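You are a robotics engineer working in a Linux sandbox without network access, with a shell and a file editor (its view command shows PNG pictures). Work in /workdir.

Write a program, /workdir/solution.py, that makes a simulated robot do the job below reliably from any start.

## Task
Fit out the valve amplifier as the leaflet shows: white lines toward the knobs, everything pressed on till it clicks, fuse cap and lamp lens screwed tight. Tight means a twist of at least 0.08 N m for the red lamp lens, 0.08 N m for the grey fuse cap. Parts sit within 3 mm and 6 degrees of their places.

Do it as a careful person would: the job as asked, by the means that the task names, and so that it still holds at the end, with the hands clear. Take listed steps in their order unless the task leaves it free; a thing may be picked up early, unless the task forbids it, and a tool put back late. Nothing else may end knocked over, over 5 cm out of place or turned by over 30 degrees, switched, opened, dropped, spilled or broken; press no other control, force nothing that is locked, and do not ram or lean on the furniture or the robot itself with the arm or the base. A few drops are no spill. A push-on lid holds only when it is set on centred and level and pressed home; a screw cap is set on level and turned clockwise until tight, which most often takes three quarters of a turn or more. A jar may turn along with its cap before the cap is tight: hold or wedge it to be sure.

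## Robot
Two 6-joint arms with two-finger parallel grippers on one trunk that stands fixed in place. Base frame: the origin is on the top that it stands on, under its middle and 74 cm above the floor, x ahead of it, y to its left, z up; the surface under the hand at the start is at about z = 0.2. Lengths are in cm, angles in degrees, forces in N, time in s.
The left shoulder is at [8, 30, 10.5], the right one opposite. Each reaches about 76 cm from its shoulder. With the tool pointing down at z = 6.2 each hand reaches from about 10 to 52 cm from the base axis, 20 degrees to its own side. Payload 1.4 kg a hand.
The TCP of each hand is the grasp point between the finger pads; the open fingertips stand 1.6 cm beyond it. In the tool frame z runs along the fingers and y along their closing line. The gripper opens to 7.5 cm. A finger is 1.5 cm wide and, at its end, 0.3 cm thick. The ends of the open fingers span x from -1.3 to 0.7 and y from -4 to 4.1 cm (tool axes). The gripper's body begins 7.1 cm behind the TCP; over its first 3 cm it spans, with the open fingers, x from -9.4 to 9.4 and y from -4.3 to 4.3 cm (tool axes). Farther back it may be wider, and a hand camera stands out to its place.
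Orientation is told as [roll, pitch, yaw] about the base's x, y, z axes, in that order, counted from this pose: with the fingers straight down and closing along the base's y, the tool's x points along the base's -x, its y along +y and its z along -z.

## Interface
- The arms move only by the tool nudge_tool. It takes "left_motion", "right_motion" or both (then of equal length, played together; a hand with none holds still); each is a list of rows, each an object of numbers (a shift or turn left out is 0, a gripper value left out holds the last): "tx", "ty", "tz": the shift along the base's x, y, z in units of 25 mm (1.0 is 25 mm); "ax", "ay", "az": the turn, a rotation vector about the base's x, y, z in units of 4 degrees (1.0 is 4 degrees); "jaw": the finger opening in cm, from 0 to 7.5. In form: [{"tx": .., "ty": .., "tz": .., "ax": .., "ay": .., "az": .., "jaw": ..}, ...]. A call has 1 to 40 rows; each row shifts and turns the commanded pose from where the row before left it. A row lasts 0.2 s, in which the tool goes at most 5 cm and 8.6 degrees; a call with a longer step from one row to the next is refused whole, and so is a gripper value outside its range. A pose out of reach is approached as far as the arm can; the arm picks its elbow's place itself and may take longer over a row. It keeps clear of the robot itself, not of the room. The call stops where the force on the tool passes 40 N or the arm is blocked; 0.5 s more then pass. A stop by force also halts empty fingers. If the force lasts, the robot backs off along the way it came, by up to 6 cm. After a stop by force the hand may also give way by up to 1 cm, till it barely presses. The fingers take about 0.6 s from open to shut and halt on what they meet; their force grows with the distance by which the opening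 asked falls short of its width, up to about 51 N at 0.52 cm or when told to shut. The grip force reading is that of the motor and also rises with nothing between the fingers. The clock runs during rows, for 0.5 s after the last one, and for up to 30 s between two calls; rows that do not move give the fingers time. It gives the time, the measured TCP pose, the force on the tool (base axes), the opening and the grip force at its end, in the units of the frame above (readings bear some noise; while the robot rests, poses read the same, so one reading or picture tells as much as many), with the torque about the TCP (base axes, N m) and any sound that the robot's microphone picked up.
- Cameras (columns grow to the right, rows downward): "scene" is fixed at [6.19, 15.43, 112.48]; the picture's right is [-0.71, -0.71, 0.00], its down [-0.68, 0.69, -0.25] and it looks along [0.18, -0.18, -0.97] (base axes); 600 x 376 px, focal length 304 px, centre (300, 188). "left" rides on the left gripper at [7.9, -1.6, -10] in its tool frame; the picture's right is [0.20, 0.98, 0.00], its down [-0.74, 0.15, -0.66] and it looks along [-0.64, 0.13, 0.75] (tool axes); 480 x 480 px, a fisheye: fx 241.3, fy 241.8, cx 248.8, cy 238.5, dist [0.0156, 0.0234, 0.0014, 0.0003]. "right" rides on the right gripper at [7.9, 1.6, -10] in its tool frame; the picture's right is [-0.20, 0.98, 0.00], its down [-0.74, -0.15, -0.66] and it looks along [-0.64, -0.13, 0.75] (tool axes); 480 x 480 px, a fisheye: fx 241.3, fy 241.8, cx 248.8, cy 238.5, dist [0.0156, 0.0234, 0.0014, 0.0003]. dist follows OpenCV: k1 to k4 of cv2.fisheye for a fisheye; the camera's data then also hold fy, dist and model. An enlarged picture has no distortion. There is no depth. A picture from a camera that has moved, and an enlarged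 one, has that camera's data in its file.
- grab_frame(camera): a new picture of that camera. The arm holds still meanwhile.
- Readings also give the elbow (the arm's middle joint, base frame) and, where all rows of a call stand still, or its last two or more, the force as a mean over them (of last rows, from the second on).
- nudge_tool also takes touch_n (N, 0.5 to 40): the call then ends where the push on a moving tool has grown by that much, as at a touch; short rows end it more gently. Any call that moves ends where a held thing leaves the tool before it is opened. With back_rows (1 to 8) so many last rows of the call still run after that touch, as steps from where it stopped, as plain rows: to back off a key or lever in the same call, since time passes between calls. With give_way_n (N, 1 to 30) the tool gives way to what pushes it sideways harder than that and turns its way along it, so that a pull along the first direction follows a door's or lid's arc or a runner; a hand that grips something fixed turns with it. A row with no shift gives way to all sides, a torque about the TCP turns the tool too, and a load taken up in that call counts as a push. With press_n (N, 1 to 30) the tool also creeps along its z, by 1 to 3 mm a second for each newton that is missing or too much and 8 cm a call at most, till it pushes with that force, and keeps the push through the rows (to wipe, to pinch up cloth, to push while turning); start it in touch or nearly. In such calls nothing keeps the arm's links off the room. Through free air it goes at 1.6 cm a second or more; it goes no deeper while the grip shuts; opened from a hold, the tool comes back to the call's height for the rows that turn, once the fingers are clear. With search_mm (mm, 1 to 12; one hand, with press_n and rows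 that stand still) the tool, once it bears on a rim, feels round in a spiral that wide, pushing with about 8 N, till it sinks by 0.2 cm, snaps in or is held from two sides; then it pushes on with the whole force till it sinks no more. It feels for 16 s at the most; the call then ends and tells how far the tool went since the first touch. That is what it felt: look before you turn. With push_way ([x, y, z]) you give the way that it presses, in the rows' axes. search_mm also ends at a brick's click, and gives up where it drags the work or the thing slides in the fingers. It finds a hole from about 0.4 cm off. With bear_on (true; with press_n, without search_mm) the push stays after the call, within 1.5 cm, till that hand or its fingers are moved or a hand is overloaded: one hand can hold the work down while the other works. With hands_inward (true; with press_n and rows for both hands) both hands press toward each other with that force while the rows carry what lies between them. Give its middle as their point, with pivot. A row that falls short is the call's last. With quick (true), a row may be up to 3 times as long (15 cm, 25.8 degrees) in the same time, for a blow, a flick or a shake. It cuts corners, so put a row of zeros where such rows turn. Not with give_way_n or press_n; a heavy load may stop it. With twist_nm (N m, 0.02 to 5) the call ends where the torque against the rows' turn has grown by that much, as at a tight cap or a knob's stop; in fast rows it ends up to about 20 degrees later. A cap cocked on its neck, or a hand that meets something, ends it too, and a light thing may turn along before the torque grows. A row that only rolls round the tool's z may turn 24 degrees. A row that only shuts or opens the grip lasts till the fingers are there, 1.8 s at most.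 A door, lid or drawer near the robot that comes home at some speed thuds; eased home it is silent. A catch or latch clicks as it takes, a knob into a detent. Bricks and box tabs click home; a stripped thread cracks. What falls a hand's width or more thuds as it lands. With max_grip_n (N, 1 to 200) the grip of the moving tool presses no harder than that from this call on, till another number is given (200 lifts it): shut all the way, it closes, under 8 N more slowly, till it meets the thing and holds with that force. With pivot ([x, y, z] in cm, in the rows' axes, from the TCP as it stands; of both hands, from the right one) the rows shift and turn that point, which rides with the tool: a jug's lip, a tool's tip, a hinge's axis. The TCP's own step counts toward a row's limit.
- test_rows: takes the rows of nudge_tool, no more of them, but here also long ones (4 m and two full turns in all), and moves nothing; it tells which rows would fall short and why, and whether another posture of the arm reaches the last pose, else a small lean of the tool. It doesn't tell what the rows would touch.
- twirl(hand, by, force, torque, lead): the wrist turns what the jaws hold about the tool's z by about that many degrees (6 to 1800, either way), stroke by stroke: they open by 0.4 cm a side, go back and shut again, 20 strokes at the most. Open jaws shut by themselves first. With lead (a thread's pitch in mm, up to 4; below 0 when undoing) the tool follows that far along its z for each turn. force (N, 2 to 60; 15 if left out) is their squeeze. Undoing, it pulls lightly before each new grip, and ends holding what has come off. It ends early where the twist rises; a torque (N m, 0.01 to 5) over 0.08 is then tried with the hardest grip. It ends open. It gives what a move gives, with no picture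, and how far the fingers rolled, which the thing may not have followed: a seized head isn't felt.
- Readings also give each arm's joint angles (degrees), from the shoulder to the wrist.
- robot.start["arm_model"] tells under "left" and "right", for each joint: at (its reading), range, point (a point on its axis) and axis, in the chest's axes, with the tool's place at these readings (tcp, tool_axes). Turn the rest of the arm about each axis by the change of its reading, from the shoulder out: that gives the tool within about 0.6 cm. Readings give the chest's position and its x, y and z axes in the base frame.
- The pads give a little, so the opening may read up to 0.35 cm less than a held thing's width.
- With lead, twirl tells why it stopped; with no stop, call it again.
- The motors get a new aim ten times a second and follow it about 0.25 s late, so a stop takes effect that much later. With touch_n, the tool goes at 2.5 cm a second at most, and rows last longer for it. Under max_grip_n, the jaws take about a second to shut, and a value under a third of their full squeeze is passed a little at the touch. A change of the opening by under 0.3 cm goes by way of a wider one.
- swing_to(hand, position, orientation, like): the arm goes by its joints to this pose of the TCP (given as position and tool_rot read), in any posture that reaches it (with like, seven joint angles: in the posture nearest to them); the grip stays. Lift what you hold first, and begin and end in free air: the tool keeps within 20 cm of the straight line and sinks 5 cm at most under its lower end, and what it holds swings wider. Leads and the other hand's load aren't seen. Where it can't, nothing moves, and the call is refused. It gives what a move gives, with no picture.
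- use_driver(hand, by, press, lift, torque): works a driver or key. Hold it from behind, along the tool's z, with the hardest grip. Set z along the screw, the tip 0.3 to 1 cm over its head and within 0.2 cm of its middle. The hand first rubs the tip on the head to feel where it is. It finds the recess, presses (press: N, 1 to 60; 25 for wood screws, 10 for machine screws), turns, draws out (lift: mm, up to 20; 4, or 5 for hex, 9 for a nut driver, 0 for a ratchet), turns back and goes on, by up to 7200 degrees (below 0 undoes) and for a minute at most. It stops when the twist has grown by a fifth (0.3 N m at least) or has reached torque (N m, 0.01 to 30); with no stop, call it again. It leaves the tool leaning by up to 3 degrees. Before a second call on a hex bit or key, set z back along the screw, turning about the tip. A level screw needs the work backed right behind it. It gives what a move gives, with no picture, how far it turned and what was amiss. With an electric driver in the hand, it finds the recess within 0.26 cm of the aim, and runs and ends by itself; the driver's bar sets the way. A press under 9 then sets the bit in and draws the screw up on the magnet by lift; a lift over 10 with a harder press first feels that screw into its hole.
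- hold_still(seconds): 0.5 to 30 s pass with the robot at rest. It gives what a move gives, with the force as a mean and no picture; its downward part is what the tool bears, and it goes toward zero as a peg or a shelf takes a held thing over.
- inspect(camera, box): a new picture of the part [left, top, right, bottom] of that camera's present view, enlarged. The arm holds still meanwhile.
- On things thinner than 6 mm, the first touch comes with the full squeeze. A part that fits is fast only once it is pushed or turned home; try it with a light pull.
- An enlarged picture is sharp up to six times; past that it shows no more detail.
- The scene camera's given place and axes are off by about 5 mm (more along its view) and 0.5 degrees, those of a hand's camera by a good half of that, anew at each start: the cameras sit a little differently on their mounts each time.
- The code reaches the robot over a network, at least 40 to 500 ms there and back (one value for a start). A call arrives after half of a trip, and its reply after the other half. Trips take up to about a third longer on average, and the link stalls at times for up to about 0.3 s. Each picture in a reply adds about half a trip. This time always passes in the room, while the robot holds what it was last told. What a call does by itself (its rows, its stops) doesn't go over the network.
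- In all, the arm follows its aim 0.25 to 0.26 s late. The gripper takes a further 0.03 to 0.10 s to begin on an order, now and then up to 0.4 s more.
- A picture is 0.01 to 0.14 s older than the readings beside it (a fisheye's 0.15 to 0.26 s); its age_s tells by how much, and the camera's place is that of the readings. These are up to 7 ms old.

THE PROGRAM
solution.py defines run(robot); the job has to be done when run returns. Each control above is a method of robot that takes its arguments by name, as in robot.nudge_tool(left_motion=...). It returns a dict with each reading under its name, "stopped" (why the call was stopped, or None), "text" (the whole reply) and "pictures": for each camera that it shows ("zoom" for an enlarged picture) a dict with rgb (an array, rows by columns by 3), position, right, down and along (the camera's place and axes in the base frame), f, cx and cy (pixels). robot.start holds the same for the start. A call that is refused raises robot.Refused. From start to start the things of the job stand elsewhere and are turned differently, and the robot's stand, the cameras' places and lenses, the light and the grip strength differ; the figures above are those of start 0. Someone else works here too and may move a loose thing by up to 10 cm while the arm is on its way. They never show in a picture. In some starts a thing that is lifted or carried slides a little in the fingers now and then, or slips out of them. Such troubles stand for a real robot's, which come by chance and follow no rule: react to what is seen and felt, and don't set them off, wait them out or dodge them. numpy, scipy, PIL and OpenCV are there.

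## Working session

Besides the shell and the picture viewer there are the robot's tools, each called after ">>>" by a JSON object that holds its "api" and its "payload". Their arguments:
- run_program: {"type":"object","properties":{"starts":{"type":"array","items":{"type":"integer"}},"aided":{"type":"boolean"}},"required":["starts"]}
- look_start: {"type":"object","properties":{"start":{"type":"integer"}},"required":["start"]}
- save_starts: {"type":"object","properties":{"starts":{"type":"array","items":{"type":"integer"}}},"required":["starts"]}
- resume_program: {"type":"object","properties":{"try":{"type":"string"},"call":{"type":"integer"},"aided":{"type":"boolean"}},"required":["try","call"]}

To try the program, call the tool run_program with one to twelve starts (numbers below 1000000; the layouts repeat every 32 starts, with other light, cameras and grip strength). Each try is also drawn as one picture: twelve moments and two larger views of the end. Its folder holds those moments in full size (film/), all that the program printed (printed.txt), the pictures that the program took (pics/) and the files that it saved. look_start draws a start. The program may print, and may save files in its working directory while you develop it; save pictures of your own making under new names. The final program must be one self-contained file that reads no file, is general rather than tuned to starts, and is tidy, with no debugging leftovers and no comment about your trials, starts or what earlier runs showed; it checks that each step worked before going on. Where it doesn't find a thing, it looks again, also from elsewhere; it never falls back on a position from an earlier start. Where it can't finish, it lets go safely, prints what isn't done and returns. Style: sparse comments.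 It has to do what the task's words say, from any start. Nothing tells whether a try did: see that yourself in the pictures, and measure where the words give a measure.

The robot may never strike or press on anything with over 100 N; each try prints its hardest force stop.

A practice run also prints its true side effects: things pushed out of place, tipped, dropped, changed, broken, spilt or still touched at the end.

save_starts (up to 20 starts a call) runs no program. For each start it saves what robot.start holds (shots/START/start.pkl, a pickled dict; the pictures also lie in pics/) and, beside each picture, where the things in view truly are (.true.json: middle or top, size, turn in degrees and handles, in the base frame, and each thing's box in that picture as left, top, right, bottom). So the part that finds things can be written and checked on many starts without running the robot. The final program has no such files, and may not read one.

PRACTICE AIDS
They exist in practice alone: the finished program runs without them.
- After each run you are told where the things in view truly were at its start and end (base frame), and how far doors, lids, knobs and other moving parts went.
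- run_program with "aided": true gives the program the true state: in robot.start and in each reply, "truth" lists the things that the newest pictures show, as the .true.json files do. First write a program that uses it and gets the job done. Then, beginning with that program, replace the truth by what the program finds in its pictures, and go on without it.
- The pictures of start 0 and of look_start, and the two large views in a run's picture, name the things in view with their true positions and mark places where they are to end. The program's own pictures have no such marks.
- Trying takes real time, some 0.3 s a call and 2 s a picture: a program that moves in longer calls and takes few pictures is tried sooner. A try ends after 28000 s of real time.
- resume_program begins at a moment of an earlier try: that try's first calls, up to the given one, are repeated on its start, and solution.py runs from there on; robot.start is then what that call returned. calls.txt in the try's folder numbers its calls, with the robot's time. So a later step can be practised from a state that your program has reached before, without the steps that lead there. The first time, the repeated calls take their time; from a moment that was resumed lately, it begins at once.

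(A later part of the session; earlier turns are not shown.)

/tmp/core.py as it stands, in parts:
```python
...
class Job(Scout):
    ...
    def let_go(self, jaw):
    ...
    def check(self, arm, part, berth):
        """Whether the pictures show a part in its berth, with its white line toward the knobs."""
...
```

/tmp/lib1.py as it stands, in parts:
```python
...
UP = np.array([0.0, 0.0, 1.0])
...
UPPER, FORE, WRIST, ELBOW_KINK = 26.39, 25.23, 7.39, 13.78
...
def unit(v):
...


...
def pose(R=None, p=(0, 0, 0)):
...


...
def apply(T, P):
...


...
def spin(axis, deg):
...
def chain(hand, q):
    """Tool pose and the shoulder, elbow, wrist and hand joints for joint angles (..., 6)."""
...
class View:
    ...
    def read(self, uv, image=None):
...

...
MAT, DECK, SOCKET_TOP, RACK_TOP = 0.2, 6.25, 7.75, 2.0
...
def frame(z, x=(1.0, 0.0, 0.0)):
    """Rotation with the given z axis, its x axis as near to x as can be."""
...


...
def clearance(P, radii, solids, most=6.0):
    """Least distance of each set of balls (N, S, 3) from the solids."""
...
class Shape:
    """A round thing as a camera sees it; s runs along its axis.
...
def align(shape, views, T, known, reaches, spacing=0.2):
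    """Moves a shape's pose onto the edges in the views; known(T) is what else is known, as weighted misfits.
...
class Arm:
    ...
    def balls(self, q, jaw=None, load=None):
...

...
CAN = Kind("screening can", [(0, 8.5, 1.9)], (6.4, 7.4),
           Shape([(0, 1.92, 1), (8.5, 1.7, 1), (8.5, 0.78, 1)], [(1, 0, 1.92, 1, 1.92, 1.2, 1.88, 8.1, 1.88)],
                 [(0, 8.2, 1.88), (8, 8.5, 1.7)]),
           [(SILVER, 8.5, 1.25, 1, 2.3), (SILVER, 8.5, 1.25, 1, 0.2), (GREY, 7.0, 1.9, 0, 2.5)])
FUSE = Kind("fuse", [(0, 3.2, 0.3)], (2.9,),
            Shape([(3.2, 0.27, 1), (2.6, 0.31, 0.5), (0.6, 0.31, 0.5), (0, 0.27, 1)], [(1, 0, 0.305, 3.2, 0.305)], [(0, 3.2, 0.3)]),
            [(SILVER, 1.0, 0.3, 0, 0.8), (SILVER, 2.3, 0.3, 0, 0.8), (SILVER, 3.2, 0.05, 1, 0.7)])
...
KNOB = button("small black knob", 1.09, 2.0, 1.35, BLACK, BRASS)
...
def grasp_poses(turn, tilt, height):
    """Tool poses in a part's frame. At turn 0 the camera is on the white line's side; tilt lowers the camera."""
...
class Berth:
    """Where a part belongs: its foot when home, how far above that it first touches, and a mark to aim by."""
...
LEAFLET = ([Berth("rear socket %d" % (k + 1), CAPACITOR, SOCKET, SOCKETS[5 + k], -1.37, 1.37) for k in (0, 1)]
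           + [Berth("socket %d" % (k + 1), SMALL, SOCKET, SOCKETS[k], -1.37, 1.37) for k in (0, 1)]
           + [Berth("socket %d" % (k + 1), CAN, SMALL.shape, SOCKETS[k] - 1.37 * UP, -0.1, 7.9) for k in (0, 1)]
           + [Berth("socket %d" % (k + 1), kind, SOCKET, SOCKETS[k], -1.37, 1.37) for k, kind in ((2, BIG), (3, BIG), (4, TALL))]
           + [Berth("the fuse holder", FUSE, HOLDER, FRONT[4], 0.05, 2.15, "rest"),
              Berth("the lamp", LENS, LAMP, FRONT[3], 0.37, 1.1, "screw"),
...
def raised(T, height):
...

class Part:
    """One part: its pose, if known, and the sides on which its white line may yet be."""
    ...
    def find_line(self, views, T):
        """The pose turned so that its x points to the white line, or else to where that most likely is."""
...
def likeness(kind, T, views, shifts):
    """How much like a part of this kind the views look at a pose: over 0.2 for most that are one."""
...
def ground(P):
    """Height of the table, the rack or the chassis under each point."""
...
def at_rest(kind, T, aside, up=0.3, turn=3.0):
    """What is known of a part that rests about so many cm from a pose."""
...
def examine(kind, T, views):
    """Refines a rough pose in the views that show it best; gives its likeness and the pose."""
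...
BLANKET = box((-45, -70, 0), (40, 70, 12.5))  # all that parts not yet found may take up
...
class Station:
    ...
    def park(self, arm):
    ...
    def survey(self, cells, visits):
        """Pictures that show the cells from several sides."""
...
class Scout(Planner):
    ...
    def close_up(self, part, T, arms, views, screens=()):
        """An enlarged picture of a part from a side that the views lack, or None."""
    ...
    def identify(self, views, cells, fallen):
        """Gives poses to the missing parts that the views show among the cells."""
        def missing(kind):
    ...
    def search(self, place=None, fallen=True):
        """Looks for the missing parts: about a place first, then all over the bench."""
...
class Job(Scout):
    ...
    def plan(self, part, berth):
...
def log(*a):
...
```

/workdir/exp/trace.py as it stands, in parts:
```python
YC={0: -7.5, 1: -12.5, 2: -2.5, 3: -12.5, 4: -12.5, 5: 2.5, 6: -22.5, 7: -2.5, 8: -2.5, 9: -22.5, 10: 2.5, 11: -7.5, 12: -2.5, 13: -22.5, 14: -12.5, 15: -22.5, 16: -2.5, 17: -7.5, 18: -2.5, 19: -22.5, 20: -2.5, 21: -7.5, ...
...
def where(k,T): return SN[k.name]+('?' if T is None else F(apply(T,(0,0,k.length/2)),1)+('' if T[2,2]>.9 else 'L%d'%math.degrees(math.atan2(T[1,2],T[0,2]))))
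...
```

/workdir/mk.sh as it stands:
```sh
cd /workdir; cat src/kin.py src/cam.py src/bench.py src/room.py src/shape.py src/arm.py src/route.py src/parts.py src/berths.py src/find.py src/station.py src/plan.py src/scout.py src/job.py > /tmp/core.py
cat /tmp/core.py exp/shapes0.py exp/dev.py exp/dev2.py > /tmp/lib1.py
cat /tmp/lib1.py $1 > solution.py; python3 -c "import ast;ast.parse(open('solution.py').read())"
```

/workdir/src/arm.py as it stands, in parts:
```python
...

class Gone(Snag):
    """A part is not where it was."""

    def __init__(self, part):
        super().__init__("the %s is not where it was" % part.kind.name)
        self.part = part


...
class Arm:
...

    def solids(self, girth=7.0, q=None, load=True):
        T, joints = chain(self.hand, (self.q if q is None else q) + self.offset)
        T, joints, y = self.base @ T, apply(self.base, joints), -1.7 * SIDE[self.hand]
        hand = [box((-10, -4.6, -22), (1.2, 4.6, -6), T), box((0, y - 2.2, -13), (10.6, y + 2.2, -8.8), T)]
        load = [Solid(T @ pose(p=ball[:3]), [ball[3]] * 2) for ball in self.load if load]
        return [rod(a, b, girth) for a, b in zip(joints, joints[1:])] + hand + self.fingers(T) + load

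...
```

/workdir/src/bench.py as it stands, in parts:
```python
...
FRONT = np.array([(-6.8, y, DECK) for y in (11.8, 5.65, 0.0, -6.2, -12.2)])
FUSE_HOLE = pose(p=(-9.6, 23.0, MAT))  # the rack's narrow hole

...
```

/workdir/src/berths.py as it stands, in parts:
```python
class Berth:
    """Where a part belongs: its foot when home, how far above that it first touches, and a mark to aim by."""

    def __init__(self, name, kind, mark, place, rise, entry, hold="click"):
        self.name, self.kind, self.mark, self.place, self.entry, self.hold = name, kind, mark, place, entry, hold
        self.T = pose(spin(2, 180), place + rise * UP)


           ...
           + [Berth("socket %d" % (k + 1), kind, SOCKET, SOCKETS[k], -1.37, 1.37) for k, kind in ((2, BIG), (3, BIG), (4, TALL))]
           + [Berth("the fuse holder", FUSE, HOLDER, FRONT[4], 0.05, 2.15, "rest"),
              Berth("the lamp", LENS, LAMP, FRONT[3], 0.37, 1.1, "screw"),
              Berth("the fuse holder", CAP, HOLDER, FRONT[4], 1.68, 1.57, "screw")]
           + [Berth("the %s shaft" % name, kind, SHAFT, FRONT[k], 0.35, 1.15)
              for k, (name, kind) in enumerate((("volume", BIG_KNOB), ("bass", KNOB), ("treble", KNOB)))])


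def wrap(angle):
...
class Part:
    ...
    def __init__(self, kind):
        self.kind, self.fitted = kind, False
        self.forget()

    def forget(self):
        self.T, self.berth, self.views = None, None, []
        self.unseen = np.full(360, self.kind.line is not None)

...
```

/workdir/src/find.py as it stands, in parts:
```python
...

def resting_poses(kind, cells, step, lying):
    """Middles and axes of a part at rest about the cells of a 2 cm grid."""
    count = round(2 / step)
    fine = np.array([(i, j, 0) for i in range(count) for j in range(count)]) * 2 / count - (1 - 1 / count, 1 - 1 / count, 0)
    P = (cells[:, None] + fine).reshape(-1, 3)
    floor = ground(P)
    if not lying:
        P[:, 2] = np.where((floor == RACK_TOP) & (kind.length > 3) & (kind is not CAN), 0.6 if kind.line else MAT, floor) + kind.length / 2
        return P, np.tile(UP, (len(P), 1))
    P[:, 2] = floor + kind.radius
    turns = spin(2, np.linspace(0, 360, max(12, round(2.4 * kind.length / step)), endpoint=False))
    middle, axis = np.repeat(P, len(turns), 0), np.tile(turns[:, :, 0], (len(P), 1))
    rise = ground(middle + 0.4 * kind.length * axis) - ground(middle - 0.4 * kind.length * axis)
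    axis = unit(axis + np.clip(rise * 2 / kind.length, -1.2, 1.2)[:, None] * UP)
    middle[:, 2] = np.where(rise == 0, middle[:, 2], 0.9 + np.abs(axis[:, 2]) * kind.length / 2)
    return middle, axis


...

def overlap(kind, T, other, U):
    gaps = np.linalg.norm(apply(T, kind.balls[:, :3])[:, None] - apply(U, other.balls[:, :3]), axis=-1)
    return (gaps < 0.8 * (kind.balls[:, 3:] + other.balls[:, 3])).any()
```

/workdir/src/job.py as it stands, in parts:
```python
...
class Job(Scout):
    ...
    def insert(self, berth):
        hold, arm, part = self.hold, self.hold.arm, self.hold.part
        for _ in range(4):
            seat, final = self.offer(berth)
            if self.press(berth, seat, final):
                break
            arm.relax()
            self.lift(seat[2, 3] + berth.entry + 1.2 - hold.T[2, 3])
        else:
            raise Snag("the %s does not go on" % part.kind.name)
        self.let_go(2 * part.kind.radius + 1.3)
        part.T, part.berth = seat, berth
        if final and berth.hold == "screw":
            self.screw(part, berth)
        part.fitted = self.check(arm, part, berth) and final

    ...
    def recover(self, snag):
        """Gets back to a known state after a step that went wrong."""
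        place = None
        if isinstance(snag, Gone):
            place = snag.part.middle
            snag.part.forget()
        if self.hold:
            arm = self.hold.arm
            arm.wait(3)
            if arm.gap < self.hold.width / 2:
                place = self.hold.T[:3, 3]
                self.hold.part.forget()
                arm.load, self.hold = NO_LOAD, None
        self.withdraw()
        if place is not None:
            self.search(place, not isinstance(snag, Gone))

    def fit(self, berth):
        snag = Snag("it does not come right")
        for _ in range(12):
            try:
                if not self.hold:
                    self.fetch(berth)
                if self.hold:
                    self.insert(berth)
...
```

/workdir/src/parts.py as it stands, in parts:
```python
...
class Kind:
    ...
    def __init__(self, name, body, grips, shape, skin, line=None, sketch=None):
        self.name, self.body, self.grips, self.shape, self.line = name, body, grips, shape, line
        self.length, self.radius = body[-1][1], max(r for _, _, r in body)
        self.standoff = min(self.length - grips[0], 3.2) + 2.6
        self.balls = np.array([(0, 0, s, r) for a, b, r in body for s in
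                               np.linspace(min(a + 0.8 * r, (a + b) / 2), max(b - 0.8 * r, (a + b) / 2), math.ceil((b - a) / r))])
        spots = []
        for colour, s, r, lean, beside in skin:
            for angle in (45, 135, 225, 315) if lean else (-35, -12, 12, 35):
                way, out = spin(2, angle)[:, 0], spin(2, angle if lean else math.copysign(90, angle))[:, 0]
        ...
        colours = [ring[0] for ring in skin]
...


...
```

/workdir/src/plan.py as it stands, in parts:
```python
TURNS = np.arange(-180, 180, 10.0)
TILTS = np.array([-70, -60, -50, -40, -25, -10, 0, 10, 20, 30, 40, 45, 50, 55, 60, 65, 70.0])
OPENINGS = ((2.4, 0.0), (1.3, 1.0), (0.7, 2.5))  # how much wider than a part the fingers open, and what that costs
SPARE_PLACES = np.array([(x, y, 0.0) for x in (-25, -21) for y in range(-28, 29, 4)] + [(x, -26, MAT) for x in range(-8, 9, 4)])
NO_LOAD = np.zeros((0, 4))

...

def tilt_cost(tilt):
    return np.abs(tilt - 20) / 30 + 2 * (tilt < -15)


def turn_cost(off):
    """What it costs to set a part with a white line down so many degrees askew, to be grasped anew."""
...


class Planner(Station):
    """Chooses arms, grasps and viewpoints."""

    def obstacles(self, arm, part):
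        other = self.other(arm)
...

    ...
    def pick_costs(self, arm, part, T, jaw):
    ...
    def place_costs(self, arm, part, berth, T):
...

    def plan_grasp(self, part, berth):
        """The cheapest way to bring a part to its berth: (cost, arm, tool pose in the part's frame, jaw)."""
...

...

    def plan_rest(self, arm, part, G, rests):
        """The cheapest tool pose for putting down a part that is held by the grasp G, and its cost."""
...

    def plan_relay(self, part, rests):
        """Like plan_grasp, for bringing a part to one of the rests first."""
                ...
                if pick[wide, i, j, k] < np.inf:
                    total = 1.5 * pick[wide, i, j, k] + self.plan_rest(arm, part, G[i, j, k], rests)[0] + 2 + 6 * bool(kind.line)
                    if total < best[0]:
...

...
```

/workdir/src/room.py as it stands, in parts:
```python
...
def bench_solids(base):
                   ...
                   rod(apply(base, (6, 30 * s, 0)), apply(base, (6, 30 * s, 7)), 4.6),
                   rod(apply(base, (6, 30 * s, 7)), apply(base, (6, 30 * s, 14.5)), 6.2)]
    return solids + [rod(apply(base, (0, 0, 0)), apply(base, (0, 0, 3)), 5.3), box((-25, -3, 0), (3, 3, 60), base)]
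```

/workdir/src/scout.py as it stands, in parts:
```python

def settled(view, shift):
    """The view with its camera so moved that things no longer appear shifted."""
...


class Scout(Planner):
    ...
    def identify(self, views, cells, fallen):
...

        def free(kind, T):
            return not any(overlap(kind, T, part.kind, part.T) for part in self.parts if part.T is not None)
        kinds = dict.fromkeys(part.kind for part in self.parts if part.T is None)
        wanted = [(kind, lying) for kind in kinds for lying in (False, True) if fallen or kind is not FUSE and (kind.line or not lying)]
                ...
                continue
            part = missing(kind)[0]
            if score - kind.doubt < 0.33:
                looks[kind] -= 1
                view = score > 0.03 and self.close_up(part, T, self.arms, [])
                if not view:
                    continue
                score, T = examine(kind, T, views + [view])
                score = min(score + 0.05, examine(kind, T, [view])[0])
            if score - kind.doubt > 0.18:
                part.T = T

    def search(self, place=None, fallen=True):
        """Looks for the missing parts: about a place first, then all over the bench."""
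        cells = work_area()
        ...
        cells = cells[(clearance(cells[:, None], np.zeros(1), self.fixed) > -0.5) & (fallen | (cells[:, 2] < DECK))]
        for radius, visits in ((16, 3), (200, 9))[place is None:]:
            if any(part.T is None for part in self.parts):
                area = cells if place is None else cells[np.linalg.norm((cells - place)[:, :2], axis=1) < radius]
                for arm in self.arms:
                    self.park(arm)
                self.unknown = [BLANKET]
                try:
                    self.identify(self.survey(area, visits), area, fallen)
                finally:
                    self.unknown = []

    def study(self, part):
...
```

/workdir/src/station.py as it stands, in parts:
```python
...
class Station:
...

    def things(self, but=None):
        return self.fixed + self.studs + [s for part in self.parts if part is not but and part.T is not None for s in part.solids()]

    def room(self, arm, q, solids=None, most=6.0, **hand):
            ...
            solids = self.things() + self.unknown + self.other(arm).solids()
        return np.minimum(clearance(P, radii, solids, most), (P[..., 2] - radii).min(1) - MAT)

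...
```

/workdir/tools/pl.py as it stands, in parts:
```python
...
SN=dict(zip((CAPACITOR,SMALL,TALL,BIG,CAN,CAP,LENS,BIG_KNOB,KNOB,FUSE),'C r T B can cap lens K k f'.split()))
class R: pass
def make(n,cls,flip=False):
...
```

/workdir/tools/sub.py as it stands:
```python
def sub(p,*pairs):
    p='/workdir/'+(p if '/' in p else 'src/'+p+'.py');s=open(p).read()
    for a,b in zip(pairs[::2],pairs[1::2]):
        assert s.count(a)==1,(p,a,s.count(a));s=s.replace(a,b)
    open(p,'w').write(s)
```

```bash
cd /workdir && cp -r src /tmp/src_bak1 && cat > /tmp/e.py <<'E'
import sys;sys.path[:0]=['/workdir/tools']
from sub import sub
sub('berths',
'''    """Where a part belongs: its foot when home, how far above that it first touches, and a mark to aim by."""

    def __init__(self, name, kind, mark, place, rise, entry, hold="click"):
        self.name, self.kind, self.mark, self.place, self.entry, self.hold = name, kind, mark, place, entry, hold
''','''    """Where a part belongs: a mark to aim by, its foot's rise over that when home, and how far above home it meets rims."""

    def __init__(self, name, kind, mark, place, rise, *rims, hold="click"):
        self.name, self.kind, self.mark, self.place, self.rims, self.entry, self.hold = name, kind, mark, place, rims, rims[0], hold
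''',
'0.05, 2.15, "rest")','0.05, 2.15, hold="rest")','0.37, 1.1, "screw")','0.37, 1.1, 0.6, hold="screw")','1.68, 1.57, "screw")','1.68, 1.57, 0.52, hold="screw")',
'''("treble", KNOB)))])
''','''("treble", KNOB)))])
RACK = [Berth("the rack", None, Shape([(0, 1.08, 1)], [], [(-2, -1, 0.01)]), place, -1.4, 1.4, hold="rest") for place in RACK_HOLES]
''',
'''        self.kind, self.fitted = kind, False
''','''        self.kind, self.fitted, self.seats, self.grasps = kind, False, {}, {}
''',
'self.T, self.berth, self.views = None, None, []','self.T, self.berth = None, None')
sub('bench','''FUSE_HOLE =''','''RACK_HOLES = np.array([(x, y, RACK_TOP) for x in (-9.6, -3.2, 3.2, 9.6) for y in (23.0, 29.4)][1:])
FUSE_HOLE =''')
sub('arm','''class Gone(Snag):''','''class Stuck(Exception):
    """The job can't go on."""


class Gone(Snag):''',
'''    def solids(self, girth''','''    def camera_room(self, q):
        """How far the camera stays from the upper arm in each posture."""
        T, joints = chain(self.hand, q)
        way, eye = unit(joints[:, 1] - joints[:, 0]), T[:, :3] @ self.mount[:, 3] - joints[:, 0]
        return np.linalg.norm(eye - way * np.clip((eye * way).sum(1, keepdims=True), 0, UPPER), axis=1) - 7.8

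    def solids(self, girth''')
sub('station','''        return np.minimum(clearance(P, radii, solids, most), (P[..., 2] - radii).min(1) - MAT)''',
'''        return np.min([clearance(P, radii, solids, most), (P[..., 2] - radii).min(1) - MAT, arm.camera_room(q)], 0)''',
'''    def things(self, but=None):
        return self.fixed + self.studs + [s for part in self.parts if part is not but and part.T is not None for s in part.solids()]
''','''    def loose(self, but=None):
        return [s for part in self.parts if part is not but and part.T is not None for s in part.solids()]

    def things(self, but=None):
        return self.fixed + self.studs + self.loose(but)
''')
sub('room','(6, 30 * s, 14.5)), 6.2)','(6, 30 * s, 14.8)), 6.6)')
sub('parts','''        self.standoff = min(self.length - grips[0], 3.2) + 2.6
''','''        self.standoff = min(self.length - grips[0], 3.2) + 2.6
        self.least_share = 0.42 if self.length > 4 else 0.55
''')
sub('find','''def resting_poses(''','''def foot_height(kind, P):
    floor = ground(P)
    return np.where((floor == RACK_TOP) & (kind.length > 3) & (kind is not CAN), 0.6 if kind.line else MAT, floor)


def grounded(kind, T):
    """A pose set plumb on what is under it, or for a lying part kept from sinking in."""
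    middle = apply(T, kind.length / 2 * UP)
    if T[2, 2] > 0.9:
        return pose(frame(UP, T[:3, 0]), (middle[0], middle[1], foot_height(kind, middle)))
    return raised(T, max(MAT / 2 + kind.radius - 0.03 * kind.slant - middle[2], 0))


def resting_poses(''',
'''    floor = ground(P)
    if not lying:
        P[:, 2] = np.where((floor == RACK_TOP) & (kind.length > 3) & (kind is not CAN), 0.6 if kind.line else MAT, floor) + kind.length / 2
        return P, np.tile(UP, (len(P), 1))
    P[:, 2] = floor + kind.radius
''','''    if not lying:
        P[:, 2] = foot_height(kind, P) + kind.length / 2
        return P, np.tile(UP, (len(P), 1))
    P[:, 2] = ground(P) + kind.radius
''',
'''def overlap(''','''def scrutinise(kind, T, views, known=None, reach=1.0):
    """Fits a part to near views: how well they bear it out (over 0 if it is there), its pose, and the views' shifts."""
    T, share, shifts = align(kind.shape, views, T, known or at_rest(kind, T, 0.4, 0.1 if T[2, 2] > 0.9 else 0.2),
                             (reach, 0.4 * reach, 0.15), 0.15 * min(1.0, 2 * kind.radius))
    return share - kind.least_share + 0.1 * math.log(likeness(kind, T, views, shifts) / 0.15 + 1e-3), T, shifts


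def overlap(''')
sub('scout','''            return not any(overlap(kind, T, part.kind, part.T) for part in self.parts if part.T is not None)
''','''            top = apply(T, kind.balls[None, -1:, :3])
            return (clearance(top, np.zeros(1), self.fixed + self.studs)[0] > -0.1
                    and not any(overlap(kind, T, part.kind, part.T) for part in self.parts if part.T is not None))
''',
'''            part = missing(kind)[0]
            if score - kind.doubt < 0.33:
                looks[kind] -= 1
                view = score > 0.03 and self.close_up(part, T, self.arms, [])
                if not view:
                    continue
                score, T = examine(kind, T, views + [view])
                score = min(score + 0.05, examine(kind, T, [view])[0])
            if score - kind.doubt > 0.18:
                part.T = T
''','''            part, T = missing(kind)[0], grounded(kind, T)
            if score - kind.doubt > 0.33:
                part.T = T
            elif score > 0.03 or kind is FUSE:
                part.T = self.verify(part, T)
                looks[kind] -= part.T is None

    def verify(self, part, T):
        """The pose of a part if near views show it about T, else None."""
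        views, proof, seen = [], 0.0, None
        while len(views) < 2 and abs(proof) < 0.07:
            view = self.close_up(part, T, self.arms, views)
            if not view:
                break
            views.append(view)
            proof, seen, _ = scrutinise(part.kind, T, views)
        return seen if proof > 0 else None
''',
'''    def search(self, place=None, fallen=True):
        """Looks for the missing parts: about a place first, then all over the bench."""''',
'''    def search(self, place=None, fallen=True):
        """Looks for the missing parts: about a place, or all over the bench."""''',
'''        for radius, visits in ((16, 3), (200, 9))[place is None:]:
            if any(part.T is None for part in self.parts):
                area = cells if place is None else cells[np.linalg.norm((cells - place)[:, :2], axis=1) < radius]
                for arm in self.arms:
                    self.park(arm)
                self.unknown = [BLANKET]
                try:
                    self.identify(self.survey(area, visits), area, fallen)
                finally:
                    self.unknown = []
''','''        if place is not None:
            cells = cells[np.argsort(np.linalg.norm((cells - place)[:, :2], axis=1))[:200]]
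        for arm in self.arms:
            self.park(arm)
        self.unknown = [BLANKET]
        try:
            self.identify(self.survey(cells, 9 if place is None else 3), cells, fallen)
        finally:
            self.unknown = []
''',
'''        for _ in range(4):
            view = None if enough else self.close_up(part, part.T, self.arms, views)
            views += [view] if view else []
            T, _, shifts = align(kind.shape, views, part.T, at_rest(kind, part.T, 0.4, 0.15), (1.0, 0.4, 0.15), 0.15)
            if views and likeness(kind, T, views, shifts) < 0.1:
                raise Gone(part)
            part.T, lined = part.find_line([settled(*each) for each in zip(views, shifts)], T)
            if lined or not part.upright or not view or part.unseen.sum() < 70:
                break''','''        proof = 0.0
        for look in range(3):
            view = None if enough and not look else self.close_up(part, part.T, self.arms, views)
            views += [view] if view else []
            if not views:
                return
            proof, T, shifts = scrutinise(kind, part.T if part.berth else grounded(kind, part.T), views)
            if proof > GONE:
                unseen = part.unseen.sum()
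                part.T, lined = part.find_line([settled(*each) for each in zip(views, shifts)], T)
                if lined or not part.upright or not 70 < part.unseen.sum() < unseen - 20:
                    return
            elif look:
                break
        if proof <= GONE:
            raise Gone(part)''',
'''def settled(''','''GONE = -0.12  # under this proof a part is taken not to be there


def settled(''')
s=open('/workdir/src/plan.py').read()
a=s.index('def turn_cost');b=s.index('class Planner')
s=s[:a]+'''def grasps(kind):
    """The grasps by which a part may be set in, by turn, tilt and height, and what each costs."""
    turn, tilt, grip = np.meshgrid(TURNS, TILTS, np.arange(len(kind.grips)), indexing="ij")
    return grasp_poses(turn, tilt, np.array(kind.grips)[grip]), np.abs(tilt - 20) / 30 + 2 * (tilt < -15) + 0.3 * grip


'''+s[b:]
a=s.index('def tilt_cost');b=s.index('def grasps(')
s=s[:a]+s[b:]
a=s.index('    def plan_grasp');b=s.index('    def plan_rest(')
s=s[:a]+'''    def weigh(self, part, berth):
        """Works out what it costs to finish with a part: from each turn in a free hole of the rack, and from each grasp."""
        kind, (G, awkward) = part.kind, grasps(part.kind)
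        direct = {arm: self.place_costs(arm, part, berth, berth.T @ G) + awkward for arm in self.arms}
        part.seats = {berth: np.where((TURNS != 0) & bool(kind.line), np.inf, 0)}
        part.grasps = {arm: cost if kind.line else cost[SUMS].min(0) for arm, cost in direct.items()}
        for hole in RACK if kind.line else []:
            if clearance(apply(hole.T, kind.balls[None, :, :3]), kind.balls[:, 3], self.loose(part))[0] > 1:
                there = {arm: self.place_costs(arm, part, hole, hole.T @ G)[SUMS] for arm in self.arms}
                onward = np.min([(there[arm] + direct[arm]).min((1, 2, 3)) for arm in self.arms], 0)
                part.seats[hole] = onward = np.minimum(onward, 2 * REGRASP) + REGRASP
                for arm in self.arms:
                    part.grasps[arm] = np.minimum(part.grasps[arm], (there[arm].T + onward).T.min(0) + awkward)

    def plan_grasp(self, part):
        """The cheapest way to take a part for setting it in: (cost, arm, tool pose in the part's frame, jaw)."""
        G, best = grasps(part.kind)[0], (np.inf, None, None, None)
        lines = np.r_[0, np.flatnonzero(part.unseen[::10])]
        for gap, extra in OPENINGS:
            for arm in self.arms if best[0] > 2 + extra else []:
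                jaw = 2 * part.kind.radius + gap
                total = self.pick_costs(arm, part, part.T @ G, jaw) + extra + np.mean([np.roll(part.grasps[arm], k, 0) for k in lines], 0)
                if total.min() < best[0]:
                    best = total.min(), arm, G.reshape(-1, 4, 4)[total.argmin()], jaw
        return best

    def rests(self, part, upright):
        """Poses in which a part may be put down on the way, and the cost of taking it on from each."""
        kind, things = part.kind, self.things(part)
        turns = [np.eye(3)] if upright else spin(2, TURNS[::3]) @ spin(1, -90 + kind.slant)
        high = kind.length / 2 if upright else kind.radius - 0.03 * kind.slant
        P = np.array([pose(R, place + high * UP - R[:, 2] * kind.length / 2) for place in SPARE_PLACES for R in turns])
        P = P[clearance(np.array([apply(T, kind.balls[:, :3]) for T in P]), kind.balls[:, 3], things) > 2.5]
        onward = np.full(len(P), np.inf)
        for arm in self.arms:
            pick = self.pick_costs(arm, part, P[:, None, None] @ grasps(kind)[0][::6, :, 0], 2 * kind.radius + 2.4)
            onward = np.minimum(onward, (pick.min(1) + part.grasps[arm][..., 0].mean(0)).min(1))
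        best = np.argsort(onward)[:min(50, np.isfinite(onward).sum())]
        return P[best], onward[best]

'''+s[b:]
s=s.replace('''NO_LOAD =''','''SUMS = (np.arange(36)[:, None] + np.arange(36) + 18) % 36  # where the sum of two turns stands among the turns
REGRASP = 6.0
NO_LOAD =''').replace('+ 2 + 6 * bool(kind.line)','+ 4')
open('/workdir/src/plan.py','w').write(s)
E
python3 /tmp/e.py; cat > tools/pl2.py <<'E'
import sys;sys.path[:0]=['tools']
from pl import *
for n in [int(a) for a in sys.argv[1:]] or YC:
    st=make(n,Job);o=[];t=time.process_time()
    for p in st.parts:
        if p.upright: p.unseen[:]=False
    for b in LEAFLET:
        L=[(st.weigh(p,b),st.plan(p),p)[1:] for p in st.parts if p.kind is b.kind and not p.fitted]
        if not L: p=Part(b.kind);st.parts.append(p)
        else:
            ((c,arm,G,jaw),r),p=min(L,key=lambda x:x[0][0][0])
            if c>6: o.append('%s%s(%.0f,%.0f)%.0f%s'%(SN[b.kind],'' if p.upright else 'L%d'%math.degrees(math.atan2(p.T[1,2],p.T[0,2])),*p.middle[:2],c,'R' if r else ''))
        p.T=b.T;p.fitted=True
    print(n,'%.0fs'%(time.process_time()-t),*o,flush=True)
E
cat > /tmp/e2.py <<'E'
import sys;sys.path[:0]=['/workdir/tools']
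from sub import sub
sub('job','''    def plan(self, part, berth):
        direct = self.plan_grasp(part, berth)
        if direct[0] > 12 and not part.berth:
            rests = self.rests(part, berth, part.upright)
            relay = self.plan_relay(part, rests)
            if relay[0] + 2 < direct[0]:''','''    def plan(self, part):
        direct = self.plan_grasp(part)
        if direct[0] > (15 if part.kind.line else 8) and not part.berth:
            rests = self.rests(part, not part.kind.line)
            relay = self.plan_relay(part, rests)
            if relay[0] < direct[0]:''')
E
python3 /tmp/e2.py; sh mk.sh /dev/null; cat > tools/all.sh <<'E'
(OMP_NUM_THREADS=1 python3 $1 $(seq 0 15) > /tmp/a.txt 2>&1 &  OMP_NUM_THREADS=1 python3 $1 $(seq 16 22) $(seq 24 31) > /tmp/b.txt 2>&1; wait); cat /tmp/a.txt /tmp/b.txt
E
sh tools/all.sh tools/pl2.py
```

```text
0 6s C(17,40)8 r(17,25)9 BL2(21,31)13R BL4(4,37)16R
1 6s CL-93(11,35)12 CL36(23,27)22R rL-75(3,34)16R BL91(17,31)14 TL-8(-12,37)20R
2 5s CL-92(-13,40)11 r(26,30)8 BL-163(15,35)13 BL-3(-1,36)21R k(14,-12)inf
3 6s can(-22,-26)7R BL-94(-22,19)10 BL-7(24,33)15R TL7(18,25)inf
4 6s C(-22,34)9 BL-177(-2,35)19 TL-160(20,34)14 k(14,-16)inf
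5 6s CL86(-2,40)inf BL148(16,35)15R BL68(9,44)20R TL-138(-8,38)18
6 7s BL-135(19,32)15 TL-1(9,35)19R k(-22,-1)inf
7 4s C(-17,36)9 BL179(7,37)14 TL162(-25,16)11
8 5s BL75(8,37)17R TL-97(-7,41)15
9 7s can(-18,-10)7R BL-92(25,34)20R BL12(3,35)21R TL109(-20,1)10
10 5s C(-18,31)9 rL172(-10,36)14 BL-148(20,31)14 BL20(2,37)16R TL17(-18,22)12
11 6s C(-14,27)8 can(-20,-20)inf BL-102(-20,36)14 BL0(9,35)19R TL38(-26,20)12
12 6s rL91(7,38)15R BL143(-26,16)14R TL-13(19,28)18R
13 7s rL111(3,38)20R rL75(8,37)23R BL-161(15,37)14 BL165(20,26)17
14 7s CL-98(-6,39)11 rL99(3,41)16 BL138(-17,21)13 BL11(12,35)14R TL59(-18,35)11
15 7s CL-99(-4,38)inf r(23,27)9 rL-54(0,35)19R BL-57(-19,20)12R BL-152(7,37)17
16 6s CL-174(-18,20)10 BL-13(2,38)15 BL-121(18,29)16R TL-129(-7,38)17
17 5s CL-55(12,38)inf r(-3,38)8 BL-42(-22,17)14R
18 7s CL105(-4,37)19R r(-24,22)6 BL8(6,37)15R BL29(20,28)16R TL-101(18,35)19R lens(14,0)inf
19 7s CL-97(3,38)13 BL61(18,28)14 BL-96(-16,16)15R TL98(-19,38)16R
20 6s C(-13,35)7 CL112(-24,15)18R BL51(20,29)16R T(-3,18)10
21 6s C(-17,34)8 C(27,36)9 rL177(-20,19)13 rL-101(-28,17)18R BL29(18,27)16R TL-76(-20,11)15R
22 7s CL-179(-19,21)14R BL52(16,38)17R TL-46(-17,11)15R
24 4s r(28,35)9 BL138(21,33)13
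25 6s C(-20,30)18R BL-83(-24,5)13R TL-21(19,37)17R
26 6s rL-73(-25,25)11 BL-124(19,34)23R BL-128(16,38)11 TL-56(0,37)17R
27 6s rL74(-5,38)18R BL-25(-22,17)14 TL-159(18,32)14
28 5s CL-179(21,31)14 rL-139(21,40)14 BL-3(8,35)19R TL-106(-24,19)16R
29 5s BL9(3,35)21R TL-50(23,41)21R
30 7s C(1,39)8 can(-18,-17)7R BL-35(-24,4)14 BL73(24,36)17R
31 6s rL0(20,31)15R BL-10(-0,37)16R TL-160(-31,24)15 cap(-20,-12)10
```

```bash
cd /workdir && python3 - <<'E'
import sys;sys.path[:0]=['/workdir/tools']
from sub import sub
sub('job','''        self.let_go(2 * part.kind.radius + 1.3, berth, seat)
        part.fitted = bool(berth.kind) and berth.hold != "screw" and self.check(arm, part)
''','''        part.fitted = bool(berth.kind) and berth.hold != "screw"
        self.let_go(2 * part.kind.radius + 1.3, berth, seat)
        part.fitted = part.fitted and self.check(arm, part)
''')
E
cat > tools/names.py <<'E'
import ast,builtins,sys,collections
src=open('/tmp/core.py').read();t=ast.parse(src)
defs=set(dir(builtins));loads=collections.Counter();attrs=collections.Counter();top=set();meth=set()
for n in ast.walk(t):
    if isinstance(n,(ast.FunctionDef,ast.ClassDef)): defs.add(n.name);meth.add(n.name)
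    elif isinstance(n,ast.Name):
        if isinstance(n.ctx,ast.Load): loads[n.id]+=1
        else: defs.add(n.id);top.add(n.id)
    elif isinstance(n,ast.arg): defs.add(n.arg)
    elif isinstance(n,ast.alias): defs.add((n.asname or n.name).split('.')[0])
    elif isinstance(n,ast.ExceptHandler) and n.name: defs.add(n.name)
    elif isinstance(n,ast.Attribute):
        if isinstance(n.ctx,ast.Load): attrs[n.attr]+=1
        else: meth.add(n.attr)
print('undefined',[n for n in loads if n not in defs]);print('unused',[n for n in top|meth if not loads[n] and not attrs[n] and n not in('_','run','__init__')]);print('long',[i+1 for i,l in enumerate(src.split('\n')) if len(l)>140])
E
sh mk.sh exp/trace.py; python3 tools/names.py
```

```text
undefined []
unused []
long [1477]
```

>>> {"api": "run_program", "payload": {"starts": [0,7,13,21,26,9], "aided": true}}

```text
start 0: the program ran to its end; ended at 826 s after 544 calls; force stops 0; side effects: amp out2 is still touched; picture: runs/024_start0/film.png
truly, at the start (base frame, cm): blue can capacitor middle [38.2, 21.9, 5.0], turned -84.0 degrees; blue can capacitor middle [51.7, 32.7, 4.5], turned 86.0 degrees; small red valve middle [6.1, 15.2, 3.9], turned -58.0 degrees; small red valve middle [51.8, 17.1, 3.9], turned 12.0 degrees; screening can middle [30.7, -36.5, 4.4], turned -101.0 degrees; screening can middle [33.2, -43.3, 4.4], turned 143.0 degrees; big brown valve middle [39.1, 29.9, 2.1], turned 94.0 degrees; big brown valve middle [55.9, 23.9, 2.0], turned 92.0 degrees; tall black valve middle [44.6, 15.5, 5.6], turned -106.0 degrees; grey fuse cap middle [47.2, -32.2, 1.3], turned -137.0 degrees; red lamp lens middle [19.3, -16.1, 1.0], turned -24.0 degrees; big cream knob middle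 [40.5, -40.6, 1.2], turned 43.0 degrees; small black knob middle [23.6, -28.0, 1.2], turned -17.0 degrees; small black knob middle [41.6, -31.0, 1.2], turned 4.0 degrees; clamp bridge middle [39.0, 39.5, 0.6], turned -93.0 degrees; white disc clamp middle [32.0, 37.0, 1.0], turned 90.0 degrees
truly, at the end (base frame, cm): white cartridge fuse middle [25.4, 15.5, 1.8], turned 90.0 degrees; blue can capacitor middle [42.8, -4.5, 10.8], turned -90.0 degrees; blue can capacitor middle [42.8, -10.5, 10.8], turned -90.0 degrees; small red valve middle [35.8, 5.1, 10.3], turned -89.0 degrees; screening can middle [35.8, -0.9, 10.5], turned -51.0 degrees; screening can middle [35.8, 5.1, 10.5], turned -147.0 degrees; big brown valve middle [39.1, 29.9, 2.1], turned 94.0 degrees; big brown valve middle [10.3, -6.7, 4.5], turned -57.0 degrees; tall black valve middle [44.6, 15.5, 5.6], turned -106.0 degrees; grey fuse cap middle [47.2, -32.2, 1.3], turned -137.0 degrees; red lamp lens middle [19.3, -16.1, 1.0], turned -24.0 degrees; big cream knob middle [40.5, -40.6, 1.2], turned 43.0 degrees; small black knob middle [23.6, -28.0, 1.2], turned -17.0 degrees; small black knob middle [41.6, -31.0, 1.2], turned 4.0 degrees; amplifier chassis middle [35.0, -7.5, 6.6], turned -90.0 degrees; black spindle hub middle [26.5, 71.5, 0.8], turned 90.0 degrees
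While clearing away: no clear way for the arm
While clearing away: no clear way for the arm
While clearing away: no clear way for the arm

start 7: the program ran to its end; ended at 942 s after 808 calls; force stops 0; side effects: amp can1 is still touched; picture: runs/024_start7/film.png
truly, at the start (base frame, cm): white cartridge fuse middle [25.4, 20.5, 1.8], turned 90.0 degrees; blue can capacitor middle [17.7, 34.0, 4.5], turned -157.0 degrees; blue can capacitor middle [32.2, 15.7, 4.7], turned 1.0 degrees; small red valve middle [51.7, 32.1, 3.9], turned 81.0 degrees; small red valve middle [32.2, 32.5, 3.9], turned -136.0 degrees; screening can middle [34.0, -32.9, 4.4], turned 130.0 degrees; screening can middle [45.4, -32.4, 4.4], turned -74.0 degrees; big brown valve middle [41.8, 34.6, 2.1], turned -91.0 degrees; big brown valve middle [38.2, 20.5, 6.4], turned -99.0 degrees; tall black valve middle [9.6, 14.0, 1.6], turned -108.0 degrees; grey fuse cap middle [24.1, -26.1, 1.3], turned -104.0 degrees; red lamp lens middle [58.8, -29.0, 1.0], turned -30.0 degrees; big cream knob middle [40.6, -39.1, 1.0], turned -70.0 degrees; small black knob middle [25.5, -38.7, 1.2], turned -158.0 degrees; small black knob middle [44.8, -24.3, 1.2], turned 2.0 degrees; white disc clamp middle [32.0, 42.0, 1.0], turned 90.0 degrees
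truly, at the end (base frame, cm): white cartridge fuse middle [25.4, 20.5, 1.8], turned 90.0 degrees; blue can capacitor middle [-7.9, 58.1, 30.7], turned 10.0 degrees; blue can capacitor middle [42.8, 0.5, 10.8], turned -90.0 degrees; small red valve middle [51.7, 32.1, 3.9], turned 81.0 degrees; small red valve middle [32.2, 32.5, 3.9], turned -136.0 degrees; screening can middle [34.0, -32.9, 4.4], turned 130.0 degrees; screening can middle [45.4, -32.4, 4.4], turned -74.0 degrees; big brown valve middle [41.8, 34.6, 2.1], turned -91.0 degrees; big brown valve middle [38.2, 20.5, 6.4], turned -99.0 degrees; tall black valve middle [9.6, 14.0, 1.6], turned -108.0 degrees; grey fuse cap middle [24.1, -26.1, 1.3], turned -104.0 degrees; big cream knob middle [40.6, -39.1, 1.0], turned -70.0 degrees; small black knob middle [25.5, -38.7, 1.2], turned -158.0 degrees; test supply middle [25.0, -67.8, 3.0], turned -90.0 degrees; green test lead middle [20.1, -58.5, 0.4]; blue test lead middle [20.1, -51.5, 0.4]
While clearing away: the blue capacitor does not go on

start 13: the program ran to its end; ended at 587 s after 297 calls; force stops 0; side effects: amp pre1 is still touched; picture: runs/024_start13/film.png
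truly, at the start (base frame, cm): blue can capacitor middle [11.7, 8.1, 4.5], turned 120.0 degrees; blue can capacitor middle [31.8, 0.5, 5.0], turned -72.0 degrees; small red valve middle [42.7, 14.1, 1.6], turned 165.0 degrees; small red valve middle [38.0, 15.3, 1.7], turned -159.0 degrees; screening can middle [35.3, -63.2, 4.4], turned 175.0 degrees; screening can middle [40.5, -42.3, 4.4], turned 77.0 degrees; big brown valve middle [50.4, 14.6, 2.0], turned -71.0 degrees; big brown valve middle [54.5, 3.7, 2.0], turned -105.0 degrees; tall black valve middle [44.6, 0.5, 5.6], turned -106.0 degrees; grey fuse cap middle [38.4, -50.6, 1.3], turned -46.0 degrees; red lamp lens middle [26.7, -48.7, 1.1], turned 112.0 degrees; big cream knob middle [17.5, -37.1, 1.0], turned 107.0 degrees; small black knob middle [49.8, -60.0, 1.0], turned 103.0 degrees; small black knob middle [18.3, -51.4, 1.0], turned 176.0 degrees; clamp bridge middle [38.0, 25.9, 0.6], turned -89.0 degrees; front bezel middle [46.0, 24.5, 1.6], turned -88.0 degrees
truly, at the end (base frame, cm): white cartridge fuse middle [25.4, 0.5, 1.8], turned 90.0 degrees; blue can capacitor middle [42.8, -25.9, 10.8], turned -90.0 degrees; blue can capacitor middle [42.8, -19.9, 10.8], turned -91.0 degrees; small red valve middle [10.2, -5.9, 4.5], turned -62.0 degrees; small red valve middle [36.0, -10.2, 10.3], turned -93.0 degrees; screening can middle [35.3, -63.2, 4.4], turned 175.0 degrees; screening can middle [40.5, -42.3, 4.4], turned 77.0 degrees; big brown valve middle [50.4, 14.6, 2.0], turned -71.0 degrees; big brown valve middle [54.5, 3.7, 2.0], turned -105.0 degrees; tall black valve middle [44.6, 0.5, 5.6], turned -106.0 degrees; grey fuse cap middle [38.4, -50.6, 1.3], turned -46.0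 degrees; red lamp lens middle [26.7, -48.7, 1.1], turned 112.0 degrees; big cream knob middle [17.5, -37.1, 1.0], turned 107.0 degrees; small black knob middle [49.8, -60.0, 1.0], turned 103.0 degrees; small black knob middle [18.3, -51.4, 1.0], turned 176.0 degrees; yellow gear middle [25.0, 18.2, 0.9], turned 90.0 degrees
While clearing away: no clear way for the arm
While clearing away: no clear way for the arm
While clearing away: no clear way for the arm

start 21: the program ran to its end; ended at 1016 s after 863 calls; force stops 0; side effects: amp can2 is still touched; picture: runs/024_start21/film.png
truly, at the start (base frame, cm): white cartridge fuse middle [25.4, 15.5, 1.8], turned 90.0 degrees; blue can capacitor middle [17.9, 26.5, 4.5], turned -140.0 degrees; blue can capacitor middle [62.3, 28.2, 4.5], turned 90.0 degrees; small red valve middle [15.2, 11.5, 1.5], turned -93.0 degrees; small red valve middle [7.0, 9.1, 1.5], turned -11.0 degrees; screening can middle [15.0, -23.5, 4.3], turned -78.0 degrees; screening can middle [33.6, -31.0, 4.4], turned -155.0 degrees; big brown valve middle [44.6, 21.9, 6.4], turned -78.0 degrees; big brown valve middle [52.6, 19.4, 2.3], turned 120.0 degrees; tall black valve middle [15.3, 3.6, 1.6], turned 14.0 degrees; grey fuse cap middle [20.2, -15.7, 1.3], turned -118.0 degrees; red lamp lens middle [25.6, -32.2, 1.1], turned 62.0 degrees; big cream knob middle [43.6, -35.0, 1.2], turned -31.0 degrees; small black knob middle [22.0, -37.8, 1.2], turned -103.0 degrees; small black knob middle [26.3, -26.7, 1.2], turned 94.0 degrees; clamp bridge middle [39.0, 39.5, 0.6], turned -93.0 degrees
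truly, at the end (base frame, cm): white cartridge fuse middle [25.4, 15.5, 1.8], turned 90.0 degrees; blue can capacitor middle [17.9, 26.5, 4.5], turned -140.0 degrees; blue can capacitor middle [14.2, 59.7, 29.4], turned 124.0 degrees; small red valve middle [15.2, 11.5, 1.5], turned -93.0 degrees; small red valve middle [7.0, 9.1, 1.5], turned -11.0 degrees; screening can middle [15.0, -23.5, 4.3], turned -78.0 degrees; screening can middle [33.6, -31.0, 4.4], turned -155.0 degrees; big brown valve middle [44.6, 21.9, 6.4], turned -78.0 degrees; big brown valve middle [52.6, 19.4, 2.3], turned 120.0 degrees; tall black valve middle [15.3, 3.6, 1.6], turned 14.0 degrees; grey fuse cap middle [20.2, -15.7, 1.3], turned -118.0 degrees; red lamp lens middle [25.6, -32.2, 1.1], turned 62.0 degrees; big cream knob middle [43.6, -35.0, 1.2], turned -31.0 degrees; small black knob middle [22.0, -37.8, 1.2], turned -103.0 degrees; small black knob middle [26.3, -26.7, 1.2], turned 94.0 degrees; blue plug middle [10.7, -58.3, 0.8], turned 90.0 degrees
While clearing away: the blue capacitor does not go on

start 26: the program ran to its end; ended at 1259 s after 753 calls; force stops 0; side effects: none; picture: runs/024_start26/film.png
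truly, at the start (base frame, cm): blue can capacitor middle [44.6, 10.6, 5.0], turned -42.0 degrees; blue can capacitor middle [14.9, -17.3, 4.5], turned 21.0 degrees; small red valve middle [11.3, -4.4, 3.9], turned 47.0 degrees; small red valve middle [9.7, 12.3, 1.5], turned 17.0 degrees; screening can middle [43.2, -52.8, 4.3], turned 19.0 degrees; screening can middle [28.2, -41.6, 4.4], turned 172.0 degrees; big brown valve middle [53.9, 21.8, 2.0], turned -34.0 degrees; big brown valve middle [51.0, 25.6, 2.0], turned -38.0 degrees; tall black valve middle [35.0, 24.5, 1.8], turned 34.0 degrees; grey fuse cap middle [23.3, -33.1, 1.3], turned -156.0 degrees; red lamp lens middle [42.0, -43.7, 1.1], turned -133.0 degrees; big cream knob middle [38.0, -33.3, 1.2], turned 66.0 degrees; small black knob middle [31.8, -36.0, 1.2], turned 30.0 degrees; small black knob middle [46.9, -41.1, 1.2], turned -118.0 degrees; clamp bridge middle [39.0, 34.5, 0.6], turned -93.0 degrees; front bezel middle [46.0, 34.5, 1.6], turned -88.0 degrees
truly, at the end (base frame, cm): white cartridge fuse middle [25.4, 10.5, 1.8], turned 90.0 degrees; blue can capacitor middle [42.8, -9.5, 10.8], turned -90.0 degrees; blue can capacitor middle [42.8, -15.5, 10.8], turned -90.0 degrees; small red valve middle [35.8, 0.1, 10.3], turned -90.0 degrees; small red valve middle [35.8, -5.9, 10.3], turned -90.0 degrees; screening can middle [35.8, -5.9, 10.5], turned 89.0 degrees; screening can middle [35.8, 0.1, 10.5], turned -117.0 degrees; big brown valve middle [11.0, 8.4, 2.0], turned -122.0 degrees; big brown valve middle [51.0, 25.6, 2.0], turned -38.0 degrees; tall black valve middle [13.9, -12.8, 1.6], turned -90.0 degrees; grey fuse cap middle [28.2, -24.7, 8.8], turned -76.0 degrees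; red lamp lens middle [42.0, -43.7, 1.1], turned -133.0 degrees; big cream knob middle [28.2, -0.7, 7.6], turned -143.0 degrees; small black knob middle [28.2, -12.5, 7.6], turned 80.0 degrees; small black knob middle [28.2, -6.9, 7.6], turned -68.0 degrees; blue plug middle [10.7, -59.7, 0.8], turned 90.0 degrees

start 9: the program ran to its end; ended at 1792 s after 957 calls; force stops 0; side effects: none; picture: runs/024_start9/film.png
truly, at the start (base frame, cm): blue can capacitor middle [12.2, 0.6, 4.5], turned -13.0 degrees; blue can capacitor middle [31.8, 0.5, 5.0], turned -72.0 degrees; small red valve middle [25.6, 7.0, 4.5], turned -135.0 degrees; small red valve middle [11.0, -5.6, 3.9], turned 107.0 degrees; screening can middle [17.1, -32.7, 4.3], turned 0.0 degrees; screening can middle [40.5, -63.5, 4.3], turned -122.0 degrees; big brown valve middle [38.4, 12.4, 2.0], turned 102.0 degrees; big brown valve middle [59.9, 11.0, 2.0], turned -2.0 degrees; tall black valve middle [15.4, -21.6, 1.6], turned -160.0 degrees; grey fuse cap middle [41.0, -53.0, 1.3], turned 88.0 degrees; red lamp lens middle [27.0, -53.4, 1.1], turned -167.0 degrees; big cream knob middle [34.0, -50.7, 1.2], turned -144.0 degrees; small black knob middle [43.9, -48.2, 1.2], turned -143.0 degrees; small black knob middle [38.5, -43.9, 1.2], turned 168.0 degrees; black test lead middle [20.1, -64.5, 0.4]; clamp bridge middle [39.0, 24.5, 0.6], turned -93.0 degrees
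truly, at the end (base frame, cm): blue can capacitor middle [42.8, -25.6, 10.8], turned -90.0 degrees; blue can capacitor middle [42.8, -19.6, 10.8], turned -90.0 degrees; small red valve middle [35.8, -16.0, 10.3], turned -92.0 degrees; screening can middle [35.8, -16.0, 10.5], turned 30.0 degrees; screening can middle [35.9, -10.0, 10.5], turned -42.0 degrees; big brown valve middle [35.8, -22.4, 12.2], turned -91.0 degrees; big brown valve middle [9.7, -9.7, 2.0], turned -62.0 degrees; tall black valve middle [35.8, -35.2, 11.4], turned -91.0 degrees; grey fuse cap middle [28.2, -34.8, 8.8], turned 109.0 degrees; red lamp lens middle [28.2, -28.8, 7.3], turned -106.0 degrees; big cream knob middle [28.2, -10.8, 7.6], turned -95.0 degrees; small black knob middle [28.2, -17.0, 7.6], turned -102.0 degrees; small black knob middle [28.2, -22.6, 7.6], turned -112.0 degrees; black plug middle [10.7, -62.7, 0.8], turned 90.0 degrees; black plug middle [10.7, -66.3, 0.8], turned 90.0 degrees; blue plug middle [10.7, -69.7, 0.8], turned 90.0 degrees
```

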